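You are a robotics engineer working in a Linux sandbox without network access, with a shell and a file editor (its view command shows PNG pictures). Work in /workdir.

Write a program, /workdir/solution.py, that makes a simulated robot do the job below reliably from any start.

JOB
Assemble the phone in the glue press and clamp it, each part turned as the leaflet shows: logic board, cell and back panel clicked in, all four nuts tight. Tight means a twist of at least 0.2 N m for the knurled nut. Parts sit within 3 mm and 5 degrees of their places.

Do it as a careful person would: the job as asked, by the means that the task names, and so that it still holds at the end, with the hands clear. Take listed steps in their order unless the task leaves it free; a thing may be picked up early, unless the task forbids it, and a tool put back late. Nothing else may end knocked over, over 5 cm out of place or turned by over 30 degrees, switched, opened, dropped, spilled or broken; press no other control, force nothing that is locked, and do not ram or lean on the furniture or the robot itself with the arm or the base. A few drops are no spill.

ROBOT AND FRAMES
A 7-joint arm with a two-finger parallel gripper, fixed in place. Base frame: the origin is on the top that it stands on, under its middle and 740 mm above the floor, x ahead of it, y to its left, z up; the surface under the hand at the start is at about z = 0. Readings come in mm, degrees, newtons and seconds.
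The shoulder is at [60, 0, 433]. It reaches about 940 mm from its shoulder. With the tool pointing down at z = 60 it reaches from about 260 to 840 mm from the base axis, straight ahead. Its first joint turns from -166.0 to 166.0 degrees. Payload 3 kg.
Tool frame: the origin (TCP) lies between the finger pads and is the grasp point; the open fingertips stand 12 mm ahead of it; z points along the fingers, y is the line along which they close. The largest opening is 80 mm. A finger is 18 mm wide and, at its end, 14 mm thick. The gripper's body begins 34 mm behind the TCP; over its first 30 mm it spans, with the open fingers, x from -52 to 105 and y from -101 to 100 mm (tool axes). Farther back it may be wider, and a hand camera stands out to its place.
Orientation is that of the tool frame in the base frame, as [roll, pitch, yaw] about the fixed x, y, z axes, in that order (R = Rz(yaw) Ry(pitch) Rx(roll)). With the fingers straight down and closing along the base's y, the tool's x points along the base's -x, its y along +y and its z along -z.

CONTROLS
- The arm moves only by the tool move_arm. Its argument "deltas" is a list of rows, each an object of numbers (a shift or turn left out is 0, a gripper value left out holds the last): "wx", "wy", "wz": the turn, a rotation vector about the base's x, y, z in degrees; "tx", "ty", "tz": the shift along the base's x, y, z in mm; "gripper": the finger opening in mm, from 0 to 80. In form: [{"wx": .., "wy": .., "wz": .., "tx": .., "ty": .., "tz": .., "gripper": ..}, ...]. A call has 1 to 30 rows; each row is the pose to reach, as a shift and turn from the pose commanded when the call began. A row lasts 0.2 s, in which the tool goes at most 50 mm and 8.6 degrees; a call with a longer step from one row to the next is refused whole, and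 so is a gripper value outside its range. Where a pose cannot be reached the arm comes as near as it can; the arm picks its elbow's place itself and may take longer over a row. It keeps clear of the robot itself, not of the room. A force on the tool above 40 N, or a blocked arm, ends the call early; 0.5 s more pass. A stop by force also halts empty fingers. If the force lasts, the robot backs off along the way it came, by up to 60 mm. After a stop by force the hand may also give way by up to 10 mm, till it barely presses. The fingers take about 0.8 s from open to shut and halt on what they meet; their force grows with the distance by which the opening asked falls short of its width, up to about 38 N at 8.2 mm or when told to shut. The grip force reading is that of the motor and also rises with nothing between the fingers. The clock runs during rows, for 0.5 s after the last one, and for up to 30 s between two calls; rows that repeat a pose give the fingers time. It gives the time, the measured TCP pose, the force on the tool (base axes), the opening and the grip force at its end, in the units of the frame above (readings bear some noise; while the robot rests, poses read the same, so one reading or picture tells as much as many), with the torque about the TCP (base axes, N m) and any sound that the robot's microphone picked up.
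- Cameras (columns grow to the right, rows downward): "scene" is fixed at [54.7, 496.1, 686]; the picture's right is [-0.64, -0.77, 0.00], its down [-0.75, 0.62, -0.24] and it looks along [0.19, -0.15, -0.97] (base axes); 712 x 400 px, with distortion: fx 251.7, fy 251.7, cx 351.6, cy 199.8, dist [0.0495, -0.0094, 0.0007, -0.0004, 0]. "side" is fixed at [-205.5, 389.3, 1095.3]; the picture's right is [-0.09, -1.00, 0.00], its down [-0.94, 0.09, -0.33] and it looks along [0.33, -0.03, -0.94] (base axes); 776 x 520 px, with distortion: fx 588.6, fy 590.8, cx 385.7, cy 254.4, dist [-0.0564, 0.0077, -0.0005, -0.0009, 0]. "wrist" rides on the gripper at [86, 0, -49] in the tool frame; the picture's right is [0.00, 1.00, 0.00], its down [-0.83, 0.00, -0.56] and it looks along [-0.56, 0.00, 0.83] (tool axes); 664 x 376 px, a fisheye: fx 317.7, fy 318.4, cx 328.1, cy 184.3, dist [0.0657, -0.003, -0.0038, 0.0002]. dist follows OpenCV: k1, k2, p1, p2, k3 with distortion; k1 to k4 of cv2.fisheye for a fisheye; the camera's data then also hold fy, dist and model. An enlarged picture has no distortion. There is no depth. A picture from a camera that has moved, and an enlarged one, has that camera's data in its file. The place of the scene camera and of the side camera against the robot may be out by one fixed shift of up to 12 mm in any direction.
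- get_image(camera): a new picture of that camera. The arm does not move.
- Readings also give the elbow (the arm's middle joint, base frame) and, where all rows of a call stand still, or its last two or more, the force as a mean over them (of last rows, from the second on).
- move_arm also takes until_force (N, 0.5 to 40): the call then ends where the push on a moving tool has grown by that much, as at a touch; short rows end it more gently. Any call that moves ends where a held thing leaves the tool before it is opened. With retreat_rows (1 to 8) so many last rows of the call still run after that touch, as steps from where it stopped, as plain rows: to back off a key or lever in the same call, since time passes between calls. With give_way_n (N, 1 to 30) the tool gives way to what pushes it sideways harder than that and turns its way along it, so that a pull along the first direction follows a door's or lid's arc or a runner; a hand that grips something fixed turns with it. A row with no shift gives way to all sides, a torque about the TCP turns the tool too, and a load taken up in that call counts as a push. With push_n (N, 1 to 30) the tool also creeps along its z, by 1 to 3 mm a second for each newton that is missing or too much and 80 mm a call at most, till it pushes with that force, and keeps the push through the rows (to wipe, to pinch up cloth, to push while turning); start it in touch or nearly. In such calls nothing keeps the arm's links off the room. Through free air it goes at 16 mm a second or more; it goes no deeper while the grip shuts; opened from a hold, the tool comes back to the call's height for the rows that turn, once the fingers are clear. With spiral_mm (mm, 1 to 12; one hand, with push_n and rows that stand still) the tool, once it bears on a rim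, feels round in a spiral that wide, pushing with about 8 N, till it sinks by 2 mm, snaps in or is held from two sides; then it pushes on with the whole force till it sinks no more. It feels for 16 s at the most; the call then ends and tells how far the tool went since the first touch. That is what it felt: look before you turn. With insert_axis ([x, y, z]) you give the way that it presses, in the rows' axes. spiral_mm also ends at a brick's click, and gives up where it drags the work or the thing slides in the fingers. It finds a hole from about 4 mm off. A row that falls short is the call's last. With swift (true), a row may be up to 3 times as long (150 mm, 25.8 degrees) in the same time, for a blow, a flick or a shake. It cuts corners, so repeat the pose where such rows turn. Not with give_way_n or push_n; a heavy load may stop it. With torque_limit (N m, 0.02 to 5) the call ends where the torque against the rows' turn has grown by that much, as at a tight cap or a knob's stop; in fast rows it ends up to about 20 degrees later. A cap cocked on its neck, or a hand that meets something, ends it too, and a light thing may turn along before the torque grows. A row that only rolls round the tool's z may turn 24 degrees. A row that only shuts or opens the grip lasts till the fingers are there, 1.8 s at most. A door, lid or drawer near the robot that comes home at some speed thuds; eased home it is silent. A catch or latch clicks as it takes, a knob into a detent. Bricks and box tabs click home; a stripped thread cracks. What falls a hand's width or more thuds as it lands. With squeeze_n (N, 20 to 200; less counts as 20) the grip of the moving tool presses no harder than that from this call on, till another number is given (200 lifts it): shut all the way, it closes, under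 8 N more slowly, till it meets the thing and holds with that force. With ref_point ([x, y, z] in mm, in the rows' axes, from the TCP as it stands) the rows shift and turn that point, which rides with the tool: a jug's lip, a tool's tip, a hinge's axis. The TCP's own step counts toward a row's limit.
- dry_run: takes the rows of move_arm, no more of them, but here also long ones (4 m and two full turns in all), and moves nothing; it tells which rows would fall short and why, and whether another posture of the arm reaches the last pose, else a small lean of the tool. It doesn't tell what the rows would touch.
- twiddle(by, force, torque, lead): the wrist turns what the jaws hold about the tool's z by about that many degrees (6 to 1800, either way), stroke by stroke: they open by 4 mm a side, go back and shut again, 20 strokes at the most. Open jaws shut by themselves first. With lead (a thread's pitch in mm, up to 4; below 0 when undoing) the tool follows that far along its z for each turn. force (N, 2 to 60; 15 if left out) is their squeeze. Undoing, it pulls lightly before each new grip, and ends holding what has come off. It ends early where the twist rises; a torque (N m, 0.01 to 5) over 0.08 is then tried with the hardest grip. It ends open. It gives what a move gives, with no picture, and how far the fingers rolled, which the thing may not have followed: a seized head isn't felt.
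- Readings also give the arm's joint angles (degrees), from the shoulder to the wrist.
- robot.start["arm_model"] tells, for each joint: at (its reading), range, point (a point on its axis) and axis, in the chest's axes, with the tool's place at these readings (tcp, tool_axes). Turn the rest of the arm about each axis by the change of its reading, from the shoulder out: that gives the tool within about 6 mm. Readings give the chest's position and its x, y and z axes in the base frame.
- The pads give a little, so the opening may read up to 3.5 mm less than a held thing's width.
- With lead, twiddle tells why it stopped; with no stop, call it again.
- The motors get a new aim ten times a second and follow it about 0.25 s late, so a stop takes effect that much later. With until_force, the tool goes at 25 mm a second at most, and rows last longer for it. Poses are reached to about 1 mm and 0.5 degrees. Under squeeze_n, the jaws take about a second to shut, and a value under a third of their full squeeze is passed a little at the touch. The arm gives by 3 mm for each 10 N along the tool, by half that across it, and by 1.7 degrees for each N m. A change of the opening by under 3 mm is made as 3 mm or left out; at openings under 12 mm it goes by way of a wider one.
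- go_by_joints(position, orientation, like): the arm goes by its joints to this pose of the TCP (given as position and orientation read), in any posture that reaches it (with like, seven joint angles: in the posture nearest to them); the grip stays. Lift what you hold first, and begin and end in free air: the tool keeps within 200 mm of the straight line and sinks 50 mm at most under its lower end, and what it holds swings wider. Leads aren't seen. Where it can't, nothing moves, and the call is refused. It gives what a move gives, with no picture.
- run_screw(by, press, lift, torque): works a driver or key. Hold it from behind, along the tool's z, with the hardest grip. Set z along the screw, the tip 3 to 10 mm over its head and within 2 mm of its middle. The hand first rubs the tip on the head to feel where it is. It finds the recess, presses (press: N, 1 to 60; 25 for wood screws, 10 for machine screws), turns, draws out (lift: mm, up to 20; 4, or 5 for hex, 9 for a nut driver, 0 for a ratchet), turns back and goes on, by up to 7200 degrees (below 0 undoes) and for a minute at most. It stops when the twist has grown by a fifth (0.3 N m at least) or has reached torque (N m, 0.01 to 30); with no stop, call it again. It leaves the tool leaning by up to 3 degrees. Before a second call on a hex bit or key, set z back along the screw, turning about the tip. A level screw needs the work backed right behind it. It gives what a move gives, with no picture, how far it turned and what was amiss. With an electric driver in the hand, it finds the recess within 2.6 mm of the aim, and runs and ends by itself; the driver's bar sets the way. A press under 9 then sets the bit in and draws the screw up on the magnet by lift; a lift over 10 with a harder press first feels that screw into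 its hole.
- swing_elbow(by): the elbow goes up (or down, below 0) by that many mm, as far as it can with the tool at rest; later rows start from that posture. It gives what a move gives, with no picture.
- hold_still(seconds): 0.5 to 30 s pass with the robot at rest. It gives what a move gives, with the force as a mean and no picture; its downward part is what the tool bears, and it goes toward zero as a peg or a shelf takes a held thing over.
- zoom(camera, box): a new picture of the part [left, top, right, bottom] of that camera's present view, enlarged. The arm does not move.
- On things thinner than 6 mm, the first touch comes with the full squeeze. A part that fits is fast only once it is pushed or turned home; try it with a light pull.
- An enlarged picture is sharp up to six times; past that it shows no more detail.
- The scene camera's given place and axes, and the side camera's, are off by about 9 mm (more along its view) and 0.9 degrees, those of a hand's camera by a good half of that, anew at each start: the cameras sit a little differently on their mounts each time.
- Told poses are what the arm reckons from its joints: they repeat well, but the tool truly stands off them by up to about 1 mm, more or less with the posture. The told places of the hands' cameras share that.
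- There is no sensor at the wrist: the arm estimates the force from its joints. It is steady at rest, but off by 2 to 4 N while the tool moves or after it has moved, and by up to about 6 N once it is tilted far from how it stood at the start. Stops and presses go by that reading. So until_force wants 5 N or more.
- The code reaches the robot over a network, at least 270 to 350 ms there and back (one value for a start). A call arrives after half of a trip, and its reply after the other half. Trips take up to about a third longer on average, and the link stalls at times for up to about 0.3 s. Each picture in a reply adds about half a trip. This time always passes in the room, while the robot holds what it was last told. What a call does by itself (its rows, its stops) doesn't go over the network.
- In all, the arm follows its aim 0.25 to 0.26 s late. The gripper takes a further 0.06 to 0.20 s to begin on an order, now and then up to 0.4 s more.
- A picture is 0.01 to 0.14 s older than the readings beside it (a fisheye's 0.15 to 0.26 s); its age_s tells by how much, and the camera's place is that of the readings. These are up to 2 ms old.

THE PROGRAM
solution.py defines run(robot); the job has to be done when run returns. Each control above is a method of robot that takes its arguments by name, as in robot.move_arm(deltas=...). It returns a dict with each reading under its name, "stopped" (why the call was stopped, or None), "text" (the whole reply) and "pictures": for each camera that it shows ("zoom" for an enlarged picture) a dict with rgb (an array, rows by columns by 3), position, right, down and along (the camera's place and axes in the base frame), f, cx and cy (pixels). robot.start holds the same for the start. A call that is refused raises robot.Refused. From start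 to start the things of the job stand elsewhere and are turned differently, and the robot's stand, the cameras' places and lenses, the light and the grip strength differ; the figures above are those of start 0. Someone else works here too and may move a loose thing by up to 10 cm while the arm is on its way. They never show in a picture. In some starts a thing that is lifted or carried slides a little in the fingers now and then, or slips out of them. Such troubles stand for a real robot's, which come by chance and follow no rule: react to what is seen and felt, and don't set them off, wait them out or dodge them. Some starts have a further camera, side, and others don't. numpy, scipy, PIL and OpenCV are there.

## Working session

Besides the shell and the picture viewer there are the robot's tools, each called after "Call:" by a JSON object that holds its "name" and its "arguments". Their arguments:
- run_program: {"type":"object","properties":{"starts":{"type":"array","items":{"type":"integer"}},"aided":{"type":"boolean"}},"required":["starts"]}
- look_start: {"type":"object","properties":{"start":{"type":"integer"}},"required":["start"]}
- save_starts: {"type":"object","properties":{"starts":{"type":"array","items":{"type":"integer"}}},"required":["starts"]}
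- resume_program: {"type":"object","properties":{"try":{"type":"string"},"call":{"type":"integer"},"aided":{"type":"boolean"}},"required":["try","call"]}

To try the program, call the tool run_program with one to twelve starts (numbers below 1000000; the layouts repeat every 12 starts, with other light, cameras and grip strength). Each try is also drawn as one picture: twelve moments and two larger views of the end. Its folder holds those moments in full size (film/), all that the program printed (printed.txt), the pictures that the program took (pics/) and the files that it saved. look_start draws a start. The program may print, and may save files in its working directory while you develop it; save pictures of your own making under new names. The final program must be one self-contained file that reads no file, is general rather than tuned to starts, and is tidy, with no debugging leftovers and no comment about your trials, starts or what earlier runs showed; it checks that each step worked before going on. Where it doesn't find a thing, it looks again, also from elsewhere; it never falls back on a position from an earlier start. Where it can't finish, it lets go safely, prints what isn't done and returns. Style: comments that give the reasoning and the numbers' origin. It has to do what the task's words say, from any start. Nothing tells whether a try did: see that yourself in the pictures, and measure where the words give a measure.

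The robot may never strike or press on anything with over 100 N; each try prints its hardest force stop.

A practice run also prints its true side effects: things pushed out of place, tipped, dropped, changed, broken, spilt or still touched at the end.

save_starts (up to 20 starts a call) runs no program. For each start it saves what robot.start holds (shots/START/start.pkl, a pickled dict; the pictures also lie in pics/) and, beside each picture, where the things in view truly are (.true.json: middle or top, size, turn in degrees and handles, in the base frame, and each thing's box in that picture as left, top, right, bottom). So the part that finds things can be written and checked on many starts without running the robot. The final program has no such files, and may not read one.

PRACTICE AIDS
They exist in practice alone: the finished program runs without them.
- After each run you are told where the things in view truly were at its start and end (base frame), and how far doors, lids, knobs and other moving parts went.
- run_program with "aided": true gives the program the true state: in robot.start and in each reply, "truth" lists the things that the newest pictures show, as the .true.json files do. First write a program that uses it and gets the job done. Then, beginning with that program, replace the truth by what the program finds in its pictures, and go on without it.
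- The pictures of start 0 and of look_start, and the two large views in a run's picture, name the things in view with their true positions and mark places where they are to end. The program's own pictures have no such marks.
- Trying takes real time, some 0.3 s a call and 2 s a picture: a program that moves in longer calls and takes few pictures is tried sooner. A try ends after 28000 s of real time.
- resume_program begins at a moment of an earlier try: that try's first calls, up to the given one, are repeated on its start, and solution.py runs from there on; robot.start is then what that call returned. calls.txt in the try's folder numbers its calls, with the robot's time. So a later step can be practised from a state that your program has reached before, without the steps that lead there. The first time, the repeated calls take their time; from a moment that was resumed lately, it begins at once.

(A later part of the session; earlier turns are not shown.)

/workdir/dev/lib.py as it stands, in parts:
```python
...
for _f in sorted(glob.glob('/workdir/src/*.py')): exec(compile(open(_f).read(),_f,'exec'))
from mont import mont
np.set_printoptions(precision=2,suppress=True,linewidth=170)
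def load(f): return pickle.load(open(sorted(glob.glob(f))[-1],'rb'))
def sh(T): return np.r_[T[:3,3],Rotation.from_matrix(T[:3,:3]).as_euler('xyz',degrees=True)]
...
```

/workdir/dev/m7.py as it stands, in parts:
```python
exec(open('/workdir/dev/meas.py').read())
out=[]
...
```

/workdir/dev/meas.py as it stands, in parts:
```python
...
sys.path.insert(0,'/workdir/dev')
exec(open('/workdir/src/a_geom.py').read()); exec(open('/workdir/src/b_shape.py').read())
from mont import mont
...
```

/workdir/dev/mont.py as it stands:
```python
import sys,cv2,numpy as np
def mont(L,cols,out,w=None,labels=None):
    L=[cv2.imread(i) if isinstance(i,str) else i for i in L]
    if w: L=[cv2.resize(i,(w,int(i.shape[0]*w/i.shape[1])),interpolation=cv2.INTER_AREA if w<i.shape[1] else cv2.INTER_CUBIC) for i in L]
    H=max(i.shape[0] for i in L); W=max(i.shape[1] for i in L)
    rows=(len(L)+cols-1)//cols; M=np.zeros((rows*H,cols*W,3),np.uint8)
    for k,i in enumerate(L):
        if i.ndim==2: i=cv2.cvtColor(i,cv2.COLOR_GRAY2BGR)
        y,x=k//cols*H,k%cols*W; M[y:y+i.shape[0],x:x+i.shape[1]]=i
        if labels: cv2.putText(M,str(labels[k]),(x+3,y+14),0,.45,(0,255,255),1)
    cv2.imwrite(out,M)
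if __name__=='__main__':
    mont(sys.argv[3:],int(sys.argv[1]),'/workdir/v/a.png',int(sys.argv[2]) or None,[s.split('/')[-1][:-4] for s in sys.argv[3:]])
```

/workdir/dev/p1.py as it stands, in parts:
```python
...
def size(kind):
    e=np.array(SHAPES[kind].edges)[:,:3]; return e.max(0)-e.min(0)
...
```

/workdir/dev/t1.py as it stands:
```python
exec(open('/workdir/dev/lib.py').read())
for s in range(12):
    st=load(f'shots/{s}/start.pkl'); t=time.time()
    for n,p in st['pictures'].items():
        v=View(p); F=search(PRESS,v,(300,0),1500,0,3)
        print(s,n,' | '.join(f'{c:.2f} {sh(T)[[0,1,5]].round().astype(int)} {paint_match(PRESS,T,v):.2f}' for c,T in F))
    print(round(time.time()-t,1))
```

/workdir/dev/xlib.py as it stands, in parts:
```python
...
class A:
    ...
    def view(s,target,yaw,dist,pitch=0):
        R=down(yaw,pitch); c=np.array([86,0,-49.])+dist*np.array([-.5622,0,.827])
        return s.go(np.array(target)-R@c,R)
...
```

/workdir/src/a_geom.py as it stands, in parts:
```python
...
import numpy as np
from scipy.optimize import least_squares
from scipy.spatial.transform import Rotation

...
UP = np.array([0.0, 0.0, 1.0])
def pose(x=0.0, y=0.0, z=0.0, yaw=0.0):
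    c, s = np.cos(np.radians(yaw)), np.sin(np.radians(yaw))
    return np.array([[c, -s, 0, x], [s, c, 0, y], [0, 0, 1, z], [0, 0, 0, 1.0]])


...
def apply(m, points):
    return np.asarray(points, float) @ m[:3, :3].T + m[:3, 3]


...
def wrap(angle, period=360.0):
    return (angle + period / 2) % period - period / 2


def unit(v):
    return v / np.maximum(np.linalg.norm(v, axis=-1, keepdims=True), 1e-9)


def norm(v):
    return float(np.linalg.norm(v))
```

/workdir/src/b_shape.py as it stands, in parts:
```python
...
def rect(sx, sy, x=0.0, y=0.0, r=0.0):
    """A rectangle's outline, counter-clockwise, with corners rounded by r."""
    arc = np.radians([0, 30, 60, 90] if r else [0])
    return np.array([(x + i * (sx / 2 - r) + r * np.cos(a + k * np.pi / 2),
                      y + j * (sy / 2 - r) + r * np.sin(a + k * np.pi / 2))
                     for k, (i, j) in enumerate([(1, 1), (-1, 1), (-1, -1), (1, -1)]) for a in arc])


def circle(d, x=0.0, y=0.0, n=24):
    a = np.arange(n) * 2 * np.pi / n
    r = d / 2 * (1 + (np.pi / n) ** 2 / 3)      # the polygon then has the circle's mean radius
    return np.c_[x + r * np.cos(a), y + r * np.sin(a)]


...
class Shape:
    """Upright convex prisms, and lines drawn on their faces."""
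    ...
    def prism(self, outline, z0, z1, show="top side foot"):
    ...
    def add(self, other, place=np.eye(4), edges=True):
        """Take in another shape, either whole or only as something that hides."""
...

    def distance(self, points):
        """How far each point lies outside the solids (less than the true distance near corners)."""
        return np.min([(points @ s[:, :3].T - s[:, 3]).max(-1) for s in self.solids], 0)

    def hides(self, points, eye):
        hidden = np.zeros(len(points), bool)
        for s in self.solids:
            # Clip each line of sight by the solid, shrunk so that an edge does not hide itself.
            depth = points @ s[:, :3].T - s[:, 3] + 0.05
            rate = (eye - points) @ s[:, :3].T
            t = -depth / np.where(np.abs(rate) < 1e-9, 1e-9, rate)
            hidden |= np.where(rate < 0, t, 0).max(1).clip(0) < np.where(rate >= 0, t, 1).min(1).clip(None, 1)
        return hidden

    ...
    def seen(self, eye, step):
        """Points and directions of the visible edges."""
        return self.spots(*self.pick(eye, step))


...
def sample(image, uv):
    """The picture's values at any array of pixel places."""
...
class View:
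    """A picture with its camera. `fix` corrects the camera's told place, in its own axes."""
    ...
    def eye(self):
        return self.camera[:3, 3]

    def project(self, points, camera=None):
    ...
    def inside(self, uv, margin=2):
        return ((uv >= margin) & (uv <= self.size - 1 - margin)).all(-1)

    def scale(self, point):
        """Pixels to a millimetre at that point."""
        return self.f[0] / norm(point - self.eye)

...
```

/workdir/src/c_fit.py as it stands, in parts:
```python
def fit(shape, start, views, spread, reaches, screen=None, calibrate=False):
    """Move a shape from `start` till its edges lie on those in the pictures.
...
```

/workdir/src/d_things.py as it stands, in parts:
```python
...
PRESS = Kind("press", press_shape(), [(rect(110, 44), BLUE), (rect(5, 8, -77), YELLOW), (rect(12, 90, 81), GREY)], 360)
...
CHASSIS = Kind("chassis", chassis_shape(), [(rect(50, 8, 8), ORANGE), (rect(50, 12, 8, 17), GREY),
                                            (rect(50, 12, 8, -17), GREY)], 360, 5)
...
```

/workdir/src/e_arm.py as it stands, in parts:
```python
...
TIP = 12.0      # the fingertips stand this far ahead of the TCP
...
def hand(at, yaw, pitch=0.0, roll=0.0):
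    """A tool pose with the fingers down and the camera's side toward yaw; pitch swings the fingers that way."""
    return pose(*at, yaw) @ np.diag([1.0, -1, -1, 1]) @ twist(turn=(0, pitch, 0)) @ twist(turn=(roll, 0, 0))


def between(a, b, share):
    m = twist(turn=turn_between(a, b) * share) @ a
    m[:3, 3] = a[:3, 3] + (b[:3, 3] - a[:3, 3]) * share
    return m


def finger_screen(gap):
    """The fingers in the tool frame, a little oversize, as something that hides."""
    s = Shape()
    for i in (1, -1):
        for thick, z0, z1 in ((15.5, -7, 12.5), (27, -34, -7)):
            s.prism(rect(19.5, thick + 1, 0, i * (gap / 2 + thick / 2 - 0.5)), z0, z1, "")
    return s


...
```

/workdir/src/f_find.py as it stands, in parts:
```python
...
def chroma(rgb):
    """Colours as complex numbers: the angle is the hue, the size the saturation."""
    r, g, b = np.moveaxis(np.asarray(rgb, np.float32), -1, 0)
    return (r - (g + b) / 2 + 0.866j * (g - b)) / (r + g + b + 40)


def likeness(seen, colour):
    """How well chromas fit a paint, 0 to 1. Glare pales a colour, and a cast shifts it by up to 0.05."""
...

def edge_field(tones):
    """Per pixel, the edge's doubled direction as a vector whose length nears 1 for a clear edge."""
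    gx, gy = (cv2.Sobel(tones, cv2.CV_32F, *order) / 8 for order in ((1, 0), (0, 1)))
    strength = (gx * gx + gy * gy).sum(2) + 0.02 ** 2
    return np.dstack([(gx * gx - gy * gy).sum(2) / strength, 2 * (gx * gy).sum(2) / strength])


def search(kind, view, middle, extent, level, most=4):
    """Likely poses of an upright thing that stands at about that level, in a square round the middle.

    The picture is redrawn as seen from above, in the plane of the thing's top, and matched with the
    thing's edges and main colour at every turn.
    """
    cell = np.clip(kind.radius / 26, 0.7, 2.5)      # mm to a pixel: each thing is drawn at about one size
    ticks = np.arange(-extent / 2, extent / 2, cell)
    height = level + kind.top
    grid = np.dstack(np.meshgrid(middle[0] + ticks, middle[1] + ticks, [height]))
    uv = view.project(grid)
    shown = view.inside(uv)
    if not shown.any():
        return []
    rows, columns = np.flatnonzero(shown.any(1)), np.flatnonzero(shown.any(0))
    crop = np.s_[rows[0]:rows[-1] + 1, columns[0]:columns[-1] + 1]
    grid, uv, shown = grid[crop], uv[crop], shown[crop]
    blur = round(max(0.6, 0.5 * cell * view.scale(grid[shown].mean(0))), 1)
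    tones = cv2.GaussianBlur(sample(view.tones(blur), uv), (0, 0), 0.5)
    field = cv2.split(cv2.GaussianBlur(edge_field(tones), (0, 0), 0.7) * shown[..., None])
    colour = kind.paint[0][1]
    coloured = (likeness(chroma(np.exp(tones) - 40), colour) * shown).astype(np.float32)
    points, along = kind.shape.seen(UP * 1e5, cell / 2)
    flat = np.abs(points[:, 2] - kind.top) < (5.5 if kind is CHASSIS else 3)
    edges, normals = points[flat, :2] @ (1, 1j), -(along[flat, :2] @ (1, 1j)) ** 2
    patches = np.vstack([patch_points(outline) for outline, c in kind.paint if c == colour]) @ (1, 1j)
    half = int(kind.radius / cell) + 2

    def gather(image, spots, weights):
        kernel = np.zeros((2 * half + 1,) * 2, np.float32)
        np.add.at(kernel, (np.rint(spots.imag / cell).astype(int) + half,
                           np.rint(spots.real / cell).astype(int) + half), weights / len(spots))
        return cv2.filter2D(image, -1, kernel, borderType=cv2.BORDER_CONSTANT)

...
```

```bash
cd /workdir; python3 - <<'E'
s=open('/workdir/src/f_find.py').read()
s=s[:s.index('def edge_field')]
s+='''def edge_field(tones):
    """Per pixel, the edge's doubled direction as a complex number whose size nears 1 for a clear edge."""
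    gx, gy = (cv2.Sobel(tones, cv2.CV_32F, *order) / 8 for order in ((1, 0), (0, 1)))
    strength = (gx * gx + gy * gy).sum(2) + 0.02 ** 2
    field = np.dstack([(gx * gx - gy * gy).sum(2) / strength, 2 * (gx * gy).sum(2) / strength])
    return cv2.GaussianBlur(field, (0, 0), 0.7).view(np.complex64)[..., 0]


def from_above(view, middle, extent, height, cell):
    """The picture redrawn on a level square: the pixels' places, their tones, and which of them it shows."""
    ticks = np.arange(-extent / 2, extent / 2, cell)
    grid = np.dstack(np.meshgrid(middle[0] + ticks, middle[1] + ticks, [height]))
    uv = view.project(grid)
    blur = round(max(0.6, 0.5 * cell * view.scale(np.r_[middle[:2], height])), 1)
    return grid, cv2.GaussianBlur(sample(view.tones(blur), uv), (0, 0), 0.5), view.inside(uv)


def peaks(score, apart, most, least):
    score = score.copy()
    for _ in range(most):
        row, column = np.unravel_index(score.argmax(), score.shape)
        if score[row, column] < least:
            return
        yield float(score[row, column]), (row, column)
        cv2.circle(score, (int(column), int(row)), int(apart), 0, -1)


def search(kind, view, middle, extent, level, most=4):
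    """Scores and poses of likely upright things at about that level, in a square round the middle.

    The picture is redrawn in the plane of the thing's top, and where it has the thing's main
    colour it is matched with the thing's edges at every turn.
    """
    cell = np.clip(kind.radius / 20, 0.7, 4)        # mm to a pixel: each thing is drawn at about one size
    half = int(kind.radius / cell) + 2
    grid, tones, shown = from_above(view, middle, extent, level + kind.top, cell)
    outline, colour = kind.paint[0]
    coloured = cv2.GaussianBlur(np.float32(likeness(chroma(np.exp(tones) - 40), colour) * shown), (0, 0), 0.8)
    coloured = cv2.dilate(coloured, np.ones((2 * int(norm(outline.mean(0)) / cell) + 3,) * 2, np.uint8))
    rows, columns = np.nonzero(coloured > 0.3)
    if not len(rows):
        return []
    crop = np.s_[max(rows.min() - half, 0):rows.max() + half, max(columns.min() - half, 0):columns.max() + half]
    grid, coloured, field = grid[crop], coloured[crop], edge_field(tones[crop]) * shown[crop]
    padded = [fft.next_fast_len(n + half) for n in field.shape]
    spectrum = fft.fft2(field, padded)
    points, along = kind.shape.seen(UP * 1e5, cell / 2)
    flat = np.abs(points[:, 2] - kind.top) < (5.5 if kind is CHASSIS else 3)
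    edges, normals = points[flat, :2] @ (1, 1j) / cell, -(along[flat, :2] @ (1, 1j)) ** 2
    best, best_yaw = np.zeros(field.shape), np.zeros(field.shape)
    for yaw in np.arange(0, kind.period or 1, min(10, 130 / half)):      # the rim moves by 2.3 pixels a step
        turn = np.exp(1j * np.radians(yaw))
        kernel = np.zeros(padded, np.complex64)
        np.add.at(kernel, (np.rint((edges * turn).imag).astype(int), np.rint((edges * turn).real).astype(int)),
                  normals * turn ** 2 / len(edges))
        score = fft.ifft2(spectrum * fft.fft2(kernel).conj()).real[:len(best), :best.shape[1]]
        best_yaw[score > best] = yaw
        best = np.maximum(best, score)
    return [(score, pose(*grid[at][:2], level, best_yaw[at]))
            for score, at in peaks(best * coloured, 0.6 * min(kind.size[:2]) / cell, most, 0.15)]
'''
open('/workdir/src/f_find.py','w').write(s)
s=open('/workdir/src/a_geom.py').read().replace("from scipy.optimize import least_squares\n","from scipy import fft\n"); open('/workdir/src/a_geom.py','w').write(s)
s=open('/workdir/dev/meas.py').read().replace("from mont import mont","from mont import mont\nfrom scipy.optimize import least_squares"); open('/workdir/dev/meas.py','w').write(s)
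s=open('/workdir/dev/lib.py').read().replace("from mont import mont","from mont import mont\nfrom scipy.optimize import least_squares"); open('/workdir/dev/lib.py','w').write(s)
E
python3 dev/t1.py | cut -c1-90 | awk '{printf "%s; ", $0}'; sed -n 1,200p runs/008_start8/printed.txt | cut -c1-250 | head -20
```

```text
0 scene 0.68 [230 410 -91] 0.99 | 0.29 [806 598   4] 0.23; 0 wrist ; 0 side 0.68 [238 406 -91] 0.97 | 0.22 [ 170  626 -165] 0.16 | 0.17 [750 594   9] 0.22; 0.5; 1 scene 0.64 [ 442  118 -135] 0.93 | 0.19 [610 282 130] 0.17; 1 wrist 0.61 [ 450  118 -135] 0.34 | 0.20 [ 610  286 -135] 0.17 | 0.17 [506 170 126] 0.12; 1 side 0.69 [ 434  114 -135] 0.87 | 0.24 [598 286 130] 0.18 | 0.16 [978  14 152] 0.44; 0.8; 2 scene 0.65 [ 454 -218    0] 0.33 | 0.20 [ 634 -214  -87] 0.13 | 0.17 [ 798 -594    0] 0.; 2 wrist 0.31 [ 450 -238  178] 0.95; 2 side 0.65 [ 462 -250    0] 0.34 | 0.17 [ 642 -242   95] 0.16; 0.5; 3 scene 0.61 [ 446  130 -135] 0.34; 3 wrist 0.65 [ 442  134 -135] 0.94; 3 side 0.73 [ 442  114 -135] 0.97 | 0.26 [546 350 121] 0.17 | 0.17 [ 750 -106 -122] 0.18; 0.5; 4 scene 0.58 [ 394 -222 -178] 0.35 | 0.19 [ 914 -618    9] 0.22; 4 wrist 0.50 [ 402 -230 -178] 0.97 | 0.17 [ 606 -262  104] 0.15; 4 side 0.64 [ 402 -230    0] 0.36 | 0.19 [ 614 -258  113] 0.16; 0.5; 5 scene 0.62 [434 126  43] 0.34; 5 wrist 0.58 [ 454  118 -135] 0.89 | 0.21 [642 262 152] 0.16; 5 side 0.62 [ 446  114 -135] 0.91 | 0.22 [634 262 156] 0.16 | 0.21 [ 946 -190  126] 0.21; 0.5; 6 scene 0.57 [458 102  43] 0.34; 6 wrist 0.62 [ 446  126 -135] 0.89; 6 side 0.68 [ 450  114 -135] 0.96; 0.3; 7 scene 0.65 [ 250 -198  -91] 0.36 | 0.18 [302  34 173] 0.17; 7 wrist 0.54 [ 234 -202  -91] 0.46 | 0.24 [278  30 173] 0.17 | 0.21 [994 274  26] 0.28; 7 side 0.59 [ 234 -190   91] 0.32 | 0.23 [290  46  87] 0.17 | 0.21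 [ 238 -114  -91] 0.22; 0.4; 8 scene 0.62 [ 226 -102   91] 0.31 | 0.20 [738 378 -96] 0.25; 8 wrist 0.50 [ 818   86 -109] 0.35; 8 side 0.65 [238 -90 -91] 0.87 | 0.17 [294 102   9] 0.14; 0.2; 9 scene 0.65 [ 458 -230    0] 0.33 | 0.27 [ 694 -174  100] 0.17; 9 wrist 0.52 [ 454 -242 -178] 0.99 | 0.18 [ 682 -194  100] 0.16; 9 side 0.65 [ 446 -230    0] 0.34 | 0.27 [ 674 -174  100] 0.16; 0.2; 10 scene 0.55 [ 438 -226  178] 0.87; 10 wrist 0.64 [ 446 -226    0] 0.34; 10 side 0.69 [ 458 -234    0] 0.35; 0.2; 11 scene 0.60 [458 126  43] 0.34; 11 wrist 0.46 [ 450  114 -135] 0.97; 11 side 0.67 [ 458  118 -135] 0.96 | 0.20 [546 306 134] 0.15; 0.2; [-97.8 -54.  103.6 161.6  56.9  64.4 -57.1] (array([ 0.5 , -0.3 , -0.14]), array([-0.17,  0.3 ,  0.  ]))
[-88.7 -48.2 101.  171.1  93.5  47.1 -62.1] (array([0.2, 0.2, 0.2]), array([ 0.12, -0.34, -0.1 ]))
(191, -53, 65) 180 row 3, 4 (row 3: joint 4 at its end (1 is at the shoulder); short by 102.0 mm and 0.0 degrees; no clear posture reaches ) 0.3s
(191, -53, 65) 150 row 3, 4 (row 3: joint 4 at its end (1 is at the shoulder); short by 102.0 mm and 0.0 degrees; no clear posture reaches ) 0.6s
(191, -53, 65) 120 row 3, 4 (row 3: joint 4 at its end (1 is at the shoulder); short by 102.0 mm and 0.0 degrees; no clear posture reaches ) 0.4s
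(191, -53, 65) 90 row 3, 4 (row 3: joint 4 at its end (1 is at the shoulder); short by 101.0 mm and 0.0 degrees; no clear posture reaches ) 0.3s
(191, -53, 65) 45 row 3, 4 (row 3: joint 4 at its end (1 is at the shoulder); short by 102.0 mm and 0.0 degrees; no clear posture reaches ) 0.5s
(191, -53, 65) 0 row 3, 4 (row 3: joint 4 at its end (1 is at the shoulder); short by 102.0 mm and 0.0 degrees; no clear posture reaches ; it does with the tool turned by [15.0 0.4s
(191, -53, 65) 210 row 3, 4 (row 3: joint 4 at its end (1 is at the shoulder); short by 102.0 mm and 0.0 degrees; no clear posture reaches ; it does with the tool turned by [-15. 0.2s
(191, -53, 65) 240 row 3, 4 (row 3: joint 4 at its end (1 is at the shoulder); short by 102.0 mm and 0.0 degrees; no clear posture reaches ) 0.3s
(191, -53, 65) 270 row 3, 4 (row 3: joint 4 at its end (1 is at the shoulder); short by 102.0 mm and 0.0 degrees; no clear posture reaches ) 0.3s
(191, -53, 65) 315 row 3, 4 (row 3: joint 4 at its end (1 is at the shoulder); short by 102.0 mm and 0.0 degrees; no clear posture reaches ) 0.4s
(191, -129, 65) 180 row 3 (row 3: joint 4 at its end (1 is at the shoulder); short by 70.0 mm and 0.0 degrees; another posture of the arm reaches the last pose) 0.2s
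(191, -129, 65) 150 row 3, 4 (row 3: joint 4 at its end (1 is at the shoulder); short by 69.0 mm and 0.0 degrees; no clear posture reaches ; it does with the tool turned by [7.0,  0.3s
(191, -129, 65) 120 row 3, 4 (row 3: joint 4 at its end (1 is at the shoulder); short by 69.0 mm and 0.0 degrees; no clear posture reaches ; it does with the tool turned by [4.0,  0.3s
(191, -129, 65) 90 row 3, 4 (row 3: joint 4 at its end (1 is at the shoulder); short by 69.0 mm and 0.0 degrees; no clear posture reaches ) 0.3s
(191, -129, 65) 45 row 3, 4 (row 3: joint 4 at its end (1 is at the shoulder); short by 69.0 mm and 0.0 degrees; no clear posture reaches ) 0.5s
(191, -129, 65) 0 row 3 (row 3: joint 4 at its end (1 is at the shoulder); short by 69.0 mm and 0.0 degrees; another posture of the arm reaches the last pose) 0.6s
(191, -129, 65) 210 row 3, 4 (row 3: joint 4 at its end (1 is at the shoulder); short by 70.0 mm and 0.0 degrees; no clear posture reaches ; it does with the tool turned by [4.0,  0.8s
(191, -129, 65) 240 row 3, 4 (row 3: joint 4 at its end (1 is at the shoulder); short by 70.0 mm and 0.0 degrees; no clear posture reaches ) 0.5s
```

```bash
cd /workdir
cat > src/g_room.py <<'E'
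# ----------------------------------------------------------------------------
# Where the arm can go: its joints' limits, and what stands in the room.
# ----------------------------------------------------------------------------


class Chain:
    """The arm's kinematics, for many postures at once."""

    def __init__(self, start):
        model, chest, tool = start["arm_model"], np.eye(4), np.eye(4)
        chest[:3, :3], chest[:3, 3] = np.transpose(start["chest axes"]), start["chest position"]
        tool[:3, :3], tool[:3, 3] = Rotation.from_matrix(np.transpose(model["tool_axes"])).as_matrix(), model["tcp"]
        self.tool, self.points = chest @ tool, apply(chest, model["point"])
        self.axes = unit(np.array(model["axis"]) @ chest[:3, :3].T)
        self.at = np.array(model["at"], float)
        self.low, self.high = np.array(model["range"], float).T
        self.shoulder = self.points[0]

    def forward(self, joints):
        """The tool's poses, and a point and the direction of each joint's axis."""
        m = np.tile(np.eye(4), (len(joints), 1, 1))
        points, axes = [], []
        for point, axis, angle in zip(self.points, self.axes, np.radians(joints - self.at).T):
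            points.append(m[:, :3, :3] @ point + m[:, :3, 3])
            axes.append(m[:, :3, :3] @ axis)
            k = np.zeros((4, 4))
            k[:3, :3], k[:3, 3] = np.cross(np.eye(3), axis), np.cross(point, axis)
            m = m @ (np.eye(4) + np.sin(angle)[:, None, None] * k + (1 - np.cos(angle))[:, None, None] * (k @ k))
        return m @ self.tool, np.stack(points, 1), np.stack(axes, 1)

    def guess(self, goals):
        """Postures with the elbow up, from which the goals are near."""
        out = goals[:, :2, 3] - 200 * goals[:, :2, 2] - self.shoulder[:2]
        bearing = np.degrees(np.arctan2(out[:, 1], out[:, 0]))
        yaw = np.degrees(np.arctan2(goals[:, 0, 1], -goals[:, 1, 1]))       # of the camera's side, reversed
        middle = (self.low[6] + self.high[6]) / 2
        joints = np.tile([0.0, 35, 0, 120, 0, 25, 0], (len(goals), 1))
        joints[:, 0], joints[:, 6] = bearing, wrap(bearing - yaw - middle) + middle
        return joints

    def solve(self, goals, seeds=None):
        """Postures for the goals by damped least squares, and which of them get there."""
        goals = np.array(goals)
        joints = self.guess(goals) if seeds is None else np.array(np.broadcast_to(seeds, (len(goals), 7)), float)
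        low, high = self.low + 2, self.high - 2
        ease = np.tile([1, 1, 0.02, 1, 1, 1, 1.0], (len(goals), 1))         # joint 3 swings the elbow aside
        for _ in range(40):
            tool, points, axes = self.forward(joints)
            miss = np.c_[(goals[:, :3, 3] - tool[:, :3, 3]) / 300,
                         Rotation.from_matrix(goals[:, :3, :3] @ tool[:, :3, :3].transpose(0, 2, 1)).as_rotvec()]
            there = np.abs(miss).max(1) < 1e-3
            if there.all():
                break
            rates = np.dstack([np.cross(axes, tool[:, None, :3, 3] - points) / 300, axes])
            free = ease
            for _ in range(2):      # the second time without the joints that push against their ends
                eased = rates * free[..., None]
                step = (eased @ np.linalg.solve(rates.transpose(0, 2, 1) @ eased + 4e-4 * np.eye(6), miss[..., None]))
                step = np.degrees(step[..., 0])
                free = ease * ~((joints <= low) & (step < 0) | (joints >= high) & (step > 0))
            joints = np.clip(joints + step / np.maximum(1, np.abs(step).max(1, keepdims=True) / 25), low, high)
        return joints, there

    def strain(self, joints):
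        """A cost for postures near a joint's end, or with the elbow swung aside."""
        room = np.minimum(joints - self.low, self.high - joints)
        return (np.maximum(0, 1 - room / [20, 10, 20, 12, 20, 12, 30]) ** 2).sum(-1) * 4 + np.abs(joints[..., 2]) / 30

    def balls(self, joints):
        """Middles and radii of balls that take in the forearm and the wrist."""
        tool, points, axes = (a[0] for a in self.forward(np.array([joints])))
        middles = np.vstack([points[4] - np.outer([0, 80, 160, 240], axes[4]), points[4] + np.outer([-60, 60], axes[5]),
                             apply(tool, [(0, 0, -240), (0, 0, -195), (0, 0, -150), (55, 0, -125), (-55, 0, -125)])])
        return middles, np.array([55, 60, 60, 60, 50, 50, 45, 50, 48, 35, 35.0])


def skin(low, high, step):
    """Points all over the faces of a box."""
    ticks = [np.linspace(a, b, int((b - a) / step) + 2) for a, b in zip(low, high)]
    points = np.stack(np.meshgrid(*ticks), -1).reshape(-1, 3)
    return points[((points == low) | (points == high)).any(1)]


def finger_skin():
    """A finger with its pad at y = 0: 14 mm thick at the tip, 26 mm from 35 mm behind it."""
    points = skin((-9, 0, -34), (9, 20, TIP), 2.5)
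    return points * np.c_[np.interp(points[:, 2], (-23, TIP), (10.5 / 9, 1)),
                          np.interp(points[:, 2], (-23, TIP), (26.4 / 20, 14.3 / 20)), np.ones(len(points))]


FINGER = finger_skin()
BODY = np.vstack([skin((-32, -101, -34), (32, 101, -34), 5), skin((-32, -101, -100), (32, 101, -34), 12),
                  skin((32, -15, -75), (105, 15, -36), 8)])        # the last is the camera on its bracket


def stand_shape():
    """The table, and the robot's own mount: a plate on a foot, the arm's column, and a post."""
    s = Shape().prism(rect(4000, 4000), -100, 0, "").prism(rect(335, 347, -20.5, 46.5), 0, 100, "")
    s.prism(circle(145, 60, 0, 12), 100, 520, "").prism(rect(150, 190, -15), 100, 240, "")
    return s.prism(circle(100, -150, 175, 8), 100, 1200, "")


def leaflet_shape():
    """The leaflet, upright, with its origin in the middle of its lower edge and its face toward -y."""
    return Shape().prism(rect(420, 4, 0, 2), 0, 306)


class Thing:
    def __init__(self, kind, place):
        self.kind, self.place = kind, place
        self.seat = None        # its place in the press, once it is built in

    @property
    def middle(self):
        return apply(self.place, (0, 0, self.kind.top / 2))


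class Room:
    def __init__(self, start):
        self.chain = Chain(start)
        self.fixed = stand_shape()
        self.unknown = Shape().prism(rect(4000, 4000), 0, 300, "")      # till the leaflet is found, keep above it
        self.press = None
        self.things = []

    def obstacles(self, without=None):
        s = Shape().add(self.fixed, edges=False).add(self.unknown, edges=False)
        if self.press is not None:
            s.add(PRESS.shape, self.press, False)
        for thing in self.things:
            if thing is not without:
                s.add(thing.kind.shape if thing.kind is CHASSIS else thing.kind.hull, thing.place, False)
        return s

    def slack(self, obstacles, tool, gap, joints=None):
        """The least room round the hand and the forearm. The farther from the tips, the more is kept spare."""
        fingers = np.vstack([(FINGER + (0, gap / 2, 0)) * (1, side, 1) for side in (1, -1)]) + (0, jaw_middle(gap), 0)
        least = min(obstacles.least(apply(tool, fingers)), obstacles.least(apply(tool, BODY)) - 1.5)
        if joints is not None:
            middles, radii = self.chain.balls(joints)
            least = min(least, (obstacles.distance(middles) - radii).min() - 5)
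        return least
E
python3 - <<'E'
s=open('/workdir/src/b_shape.py').read()
a=s.index('    def distance(self, points):'); b=s.index('    def hides(self')
s=s[:a]+'''    def _outside(self, points, solids):
        planes = np.vstack(solids)
        firsts = np.cumsum([0] + [len(s) for s in solids[:-1]])
        return np.maximum.reduceat(planes[:, :3] @ points.T - planes[:, 3:], firsts)

    def distance(self, points):
        """How far each point lies outside the solids (less than the true distance near corners)."""
        return self._outside(points, self.solids).min(0)

    def least(self, points):
        """The least of those distances, up to 30 mm."""
        middle = points.mean(0, keepdims=True)
        reach = np.linalg.norm(points - middle, axis=1).max() + 30
        near = [s for s, d in zip(self.solids, self._outside(middle, self.solids)[:, 0]) if d < reach]
        return min(30.0, self._outside(points, near).min()) if near else 30.0

'''+s[b:]
open('/workdir/src/b_shape.py','w').write(s)
s=open('/workdir/src/e_arm.py').read()
s=s.replace('''def between(a, b, share):''','''def jaw_middle(gap):
    """The jaws' middle wanders along the tool's y as they open, as pictures of the fingers show."""
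    return -0.018 * gap


def between(a, b, share):''').replace("i * (gap / 2 + thick / 2 - 0.5))","jaw_middle(gap) + i * (gap / 2 + thick / 2 - 0.5))")
open('/workdir/src/e_arm.py','w').write(s)
E
cat > dev/t1.py <<'E'
exec(open('/workdir/dev/lib.py').read())
st=load('shots/8/start.pkl'); R=Room(st); C=R.chain; R.unknown=Shape()
p=load('runs/006*/C0.pkl'); print(C.forward(np.array([p['q']]))[0][0][:3,3],p['tp']); print(len(FINGER),len(BODY))
O=R.obstacles()
t=time.time()
for z in (27,65,110):
  for pitch in (0,10,20,30,45):
    G=[hand((60+r*np.cos(-1),r*np.sin(-1),z),np.degrees(-1)+180,pitch) for r in range(120,300,10)]
    q,ok=C.solve(G); k=ok.argmax(); print(z,pitch,120+10*k,q[k].round(),round(R.slack(O,G[k],30,q[k]),1))
for z in (27,100,200):
  for pitch in (0,-8,-16,-24,-32):
    G=[hand((60+r,0,z),180,pitch) for r in range(880,700,-2)]
    q,ok=C.solve(G); k=ok.argmax(); print(z,pitch,880-2*k,q[k].round(),end=' ; ')
  print()
print(time.time()-t)
v=View(load('runs/008*/b.pkl')); print(search(PRESS,v,(238,-91),400,0,1)); T,s=fit(PRESS.shape,pose(238,-91,0,-90),[v],(10,10,5,.5,.5,3),(10,6,4,2,1)); print(sh(T),s)
E
python3 dev/t1.py
```

```text
[710.34 192.14  81.13] [710.6 192.   81.3]
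792 1880
27 0 240 [-60.  43.   4. 167.   5. -31.  -5.] -14.9
27 10 120 [ -90.   43.    8.  159. -142.   16.  117.] -36.9
27 20 120 [ -68.   44.   -8.  155. -123.    1.  106.] -33.3
27 30 120 [-59.  39.  -4. 170. -19.   1.  14.] -29.2
27 45 120 [-51.  40.  -2. 161.  10.  24.  -7.] -27.4
65 0 230 [-77.  36.  23. 172.  29. -29. -26.] -3.1
65 10 120 [ -84.   33.    4.  164. -140.   10.  117.] -45.5
65 20 120 [ -71.   33.   -9.  166. -100.    3.   77.] -37.6
65 30 120 [-75.  29.   1. 172. -48.  12.  32.] -29.2
65 45 120 [-52.  30.  -3. 166.   6.  29.  -4.] -30.1
110 0 120 [ -33.   18.   -9.  171.  162.    9. -147.] -58.5
110 10 120 [ -80.   19.   -4.  172. -124.    4.   97.] -50.8
110 20 170 [-138.   27.   52.  172.  -73.   32.   48.] 8.6
110 30 130 [ 37.  41. -59. 172.  75.  52. -47.] -17.4
110 45 120 [-53.  17.  -3. 170.   2.  37.  -2.] -4.8
27 0 778 [ 1. 88. -3. 33.  3. 59. -1.] ; 27 -8 802 [ 1. 90. -3. 33.  4. 50. -1.] ; 27 -16 822 [ 1. 91. -3. 32.  4. 41. -1.] ; 27 -24 838 [ 1. 95. -3. 28.  5. 33. -1.] ; 27 -32 848 [ 1. 97. -4. 29.  6. 22. -2.] ; 
100 0 796 [ 1. 84. -3. 30.  3. 66. -1.] ; 100 -8 820 [ 1. 83. -3. 34.  3. 55. -1.] ; 100 -16 842 [ 1. 84. -3. 34.  3. 46. -1.] ; 100 -24 860 [ 1. 86. -3. 33.  4. 37. -1.] ; 100 -32 874 [ 1. 91. -3. 29.  4. 29. -1.] ; 
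200 0 806 [ 1. 74. -2. 32.  2. 73. -1.] ; 200 -8 834 [ 1. 77. -2. 29.  2. 65. -0.] ; 200 -16 858 [ 1. 77. -2. 32.  3. 55. -1.] ; 200 -24 878 [ 1. 78. -2. 34.  3. 44. -1.] ; 200 -32 880 [ 2. 71. -3. 51.  4. 26. -2.] ; 
1.667175531387329
[(0.7061859685761362, array([[ -0.02,   1.  ,   0.  , 230.  ],
       [ -1.  ,  -0.02,   0.  , -95.  ],
       [  0.  ,   0.  ,   1.  ,   0.  ],
       [  0.  ,   0.  ,   0.  ,   1.  ]]))]
[231.7  -93.03   2.04  -0.58  -1.37 -90.36] 0.35949864983558655
```

```bash
cd /workdir && ls -la . src dev runs
```

```text
.:
total 72
drwxr-xr-x  9 agent agent  4096 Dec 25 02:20 .
drwxr-xr-x 22 root  root   4096 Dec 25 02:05 ..
drwxr-xr-x  2 agent agent  4096 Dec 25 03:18 dev
drwxr-xr-x  2 agent agent  4096 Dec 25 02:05 pics
drwxr-xr-x 17 agent agent  4096 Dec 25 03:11 runs
drwxr-xr-x 14 agent agent  4096 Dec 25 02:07 shots
-rw-r--r--  1 agent agent 28112 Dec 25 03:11 solution.py
drwxr-xr-x  2 agent agent  4096 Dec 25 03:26 src
drwxr-xr-x  3 agent agent  4096 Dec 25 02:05 start0
drwxr-xr-x  2 agent agent  4096 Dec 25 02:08 v

dev:
total 104
drwxr-xr-x 2 agent agent 4096 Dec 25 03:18 .
drwxr-xr-x 9 agent agent 4096 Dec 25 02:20 ..
-rw-r--r-- 1 agent agent  294 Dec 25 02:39 build.py
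-rw-r--r-- 1 agent agent  440 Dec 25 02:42 cal.pkl
-rw-r--r-- 1 agent agent 1321 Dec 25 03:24 lib.py
-rw-r--r-- 1 agent agent 2897 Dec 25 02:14 m1.py
-rw-r--r-- 1 agent agent 1802 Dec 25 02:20 m2.py
-rw-r--r-- 1 agent agent 1089 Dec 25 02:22 m3.py
-rw-r--r-- 1 agent agent 2755 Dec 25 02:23 m4.py
-rw-r--r-- 1 agent agent  666 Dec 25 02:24 m5.py
-rw-r--r-- 1 agent agent 1089 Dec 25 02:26 m6.py
-rw-r--r-- 1 agent agent 1626 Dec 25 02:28 m7.py
-rw-r--r-- 1 agent agent 2399 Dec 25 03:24 meas.py
-rw-r--r-- 1 agent agent  814 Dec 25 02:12 mont.py
-rw-r--r-- 1 agent agent 5306 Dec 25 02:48 p1.py
-rw-r--r-- 1 agent agent  827 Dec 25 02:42 p2.py
-rw-r--r-- 1 agent agent  773 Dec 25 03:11 p3.py
-rw-r--r-- 1 agent agent  961 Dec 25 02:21 press.pkl
-rw-r--r-- 1 agent agent  916 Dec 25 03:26 t1.py
-rw-r--r-- 1 agent agent 1033 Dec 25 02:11 x1.py
-rw-r--r-- 1 agent agent 2647 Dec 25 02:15 x2.py
-rw-r--r-- 1 agent agent 2523 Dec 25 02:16 x3.py
-rw-r--r-- 1 agent agent 1049 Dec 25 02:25 x4.py
-rw-r--r-- 1 agent agent  954 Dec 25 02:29 x5.py
-rw-r--r-- 1 agent agent 2370 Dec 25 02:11 xlib.py

runs:
total 68
drwxr-xr-x 17 agent agent 4096 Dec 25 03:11 .
drwxr-xr-x  9 agent agent 4096 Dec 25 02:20 ..
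drwxr-xr-x  4 agent agent 4096 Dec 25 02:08 002_start1
drwxr-xr-x  3 agent agent 4096 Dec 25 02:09 003_start9
drwxr-xr-x  4 agent agent 4096 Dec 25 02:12 004_start1
drwxr-xr-x  4 agent agent 4096 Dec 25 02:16 005_start13
drwxr-xr-x  4 agent agent 4096 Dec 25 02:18 006_start13
drwxr-xr-x  4 agent agent 4096 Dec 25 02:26 007_start13
drwxr-xr-x  4 agent agent 4096 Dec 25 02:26 007_start25
drwxr-xr-x  4 agent agent 4096 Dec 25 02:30 008_start8
drwxr-xr-x  4 agent agent 4096 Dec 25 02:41 009_start11
drwxr-xr-x  4 agent agent 4096 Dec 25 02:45 010_start11
drwxr-xr-x  4 agent agent 4096 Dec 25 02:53 011_start11
drwxr-xr-x  4 agent agent 4096 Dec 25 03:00 012_start11
drwxr-xr-x  4 agent agent 4096 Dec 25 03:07 013_start11
drwxr-xr-x  4 agent agent 4096 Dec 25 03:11 014_start11
drwxr-xr-x  4 agent agent 4096 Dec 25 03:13 015_start11

src:
total 60
drwxr-xr-x 2 agent agent 4096 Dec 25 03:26 .
drwxr-xr-x 9 agent agent 4096 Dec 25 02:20 ..
-rw-r--r-- 1 agent agent 1645 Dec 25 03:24 a_geom.py
-rw-r--r-- 1 agent agent 9598 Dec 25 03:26 b_shape.py
-rw-r--r-- 1 agent agent 3473 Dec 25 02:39 c_fit.py
-rw-r--r-- 1 agent agent 6355 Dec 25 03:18 d_things.py
-rw-r--r-- 1 agent agent 4239 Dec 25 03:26 e_arm.py
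-rw-r--r-- 1 agent agent 5227 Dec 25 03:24 f_find.py
-rw-r--r-- 1 agent agent 7410 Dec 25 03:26 g_room.py
```

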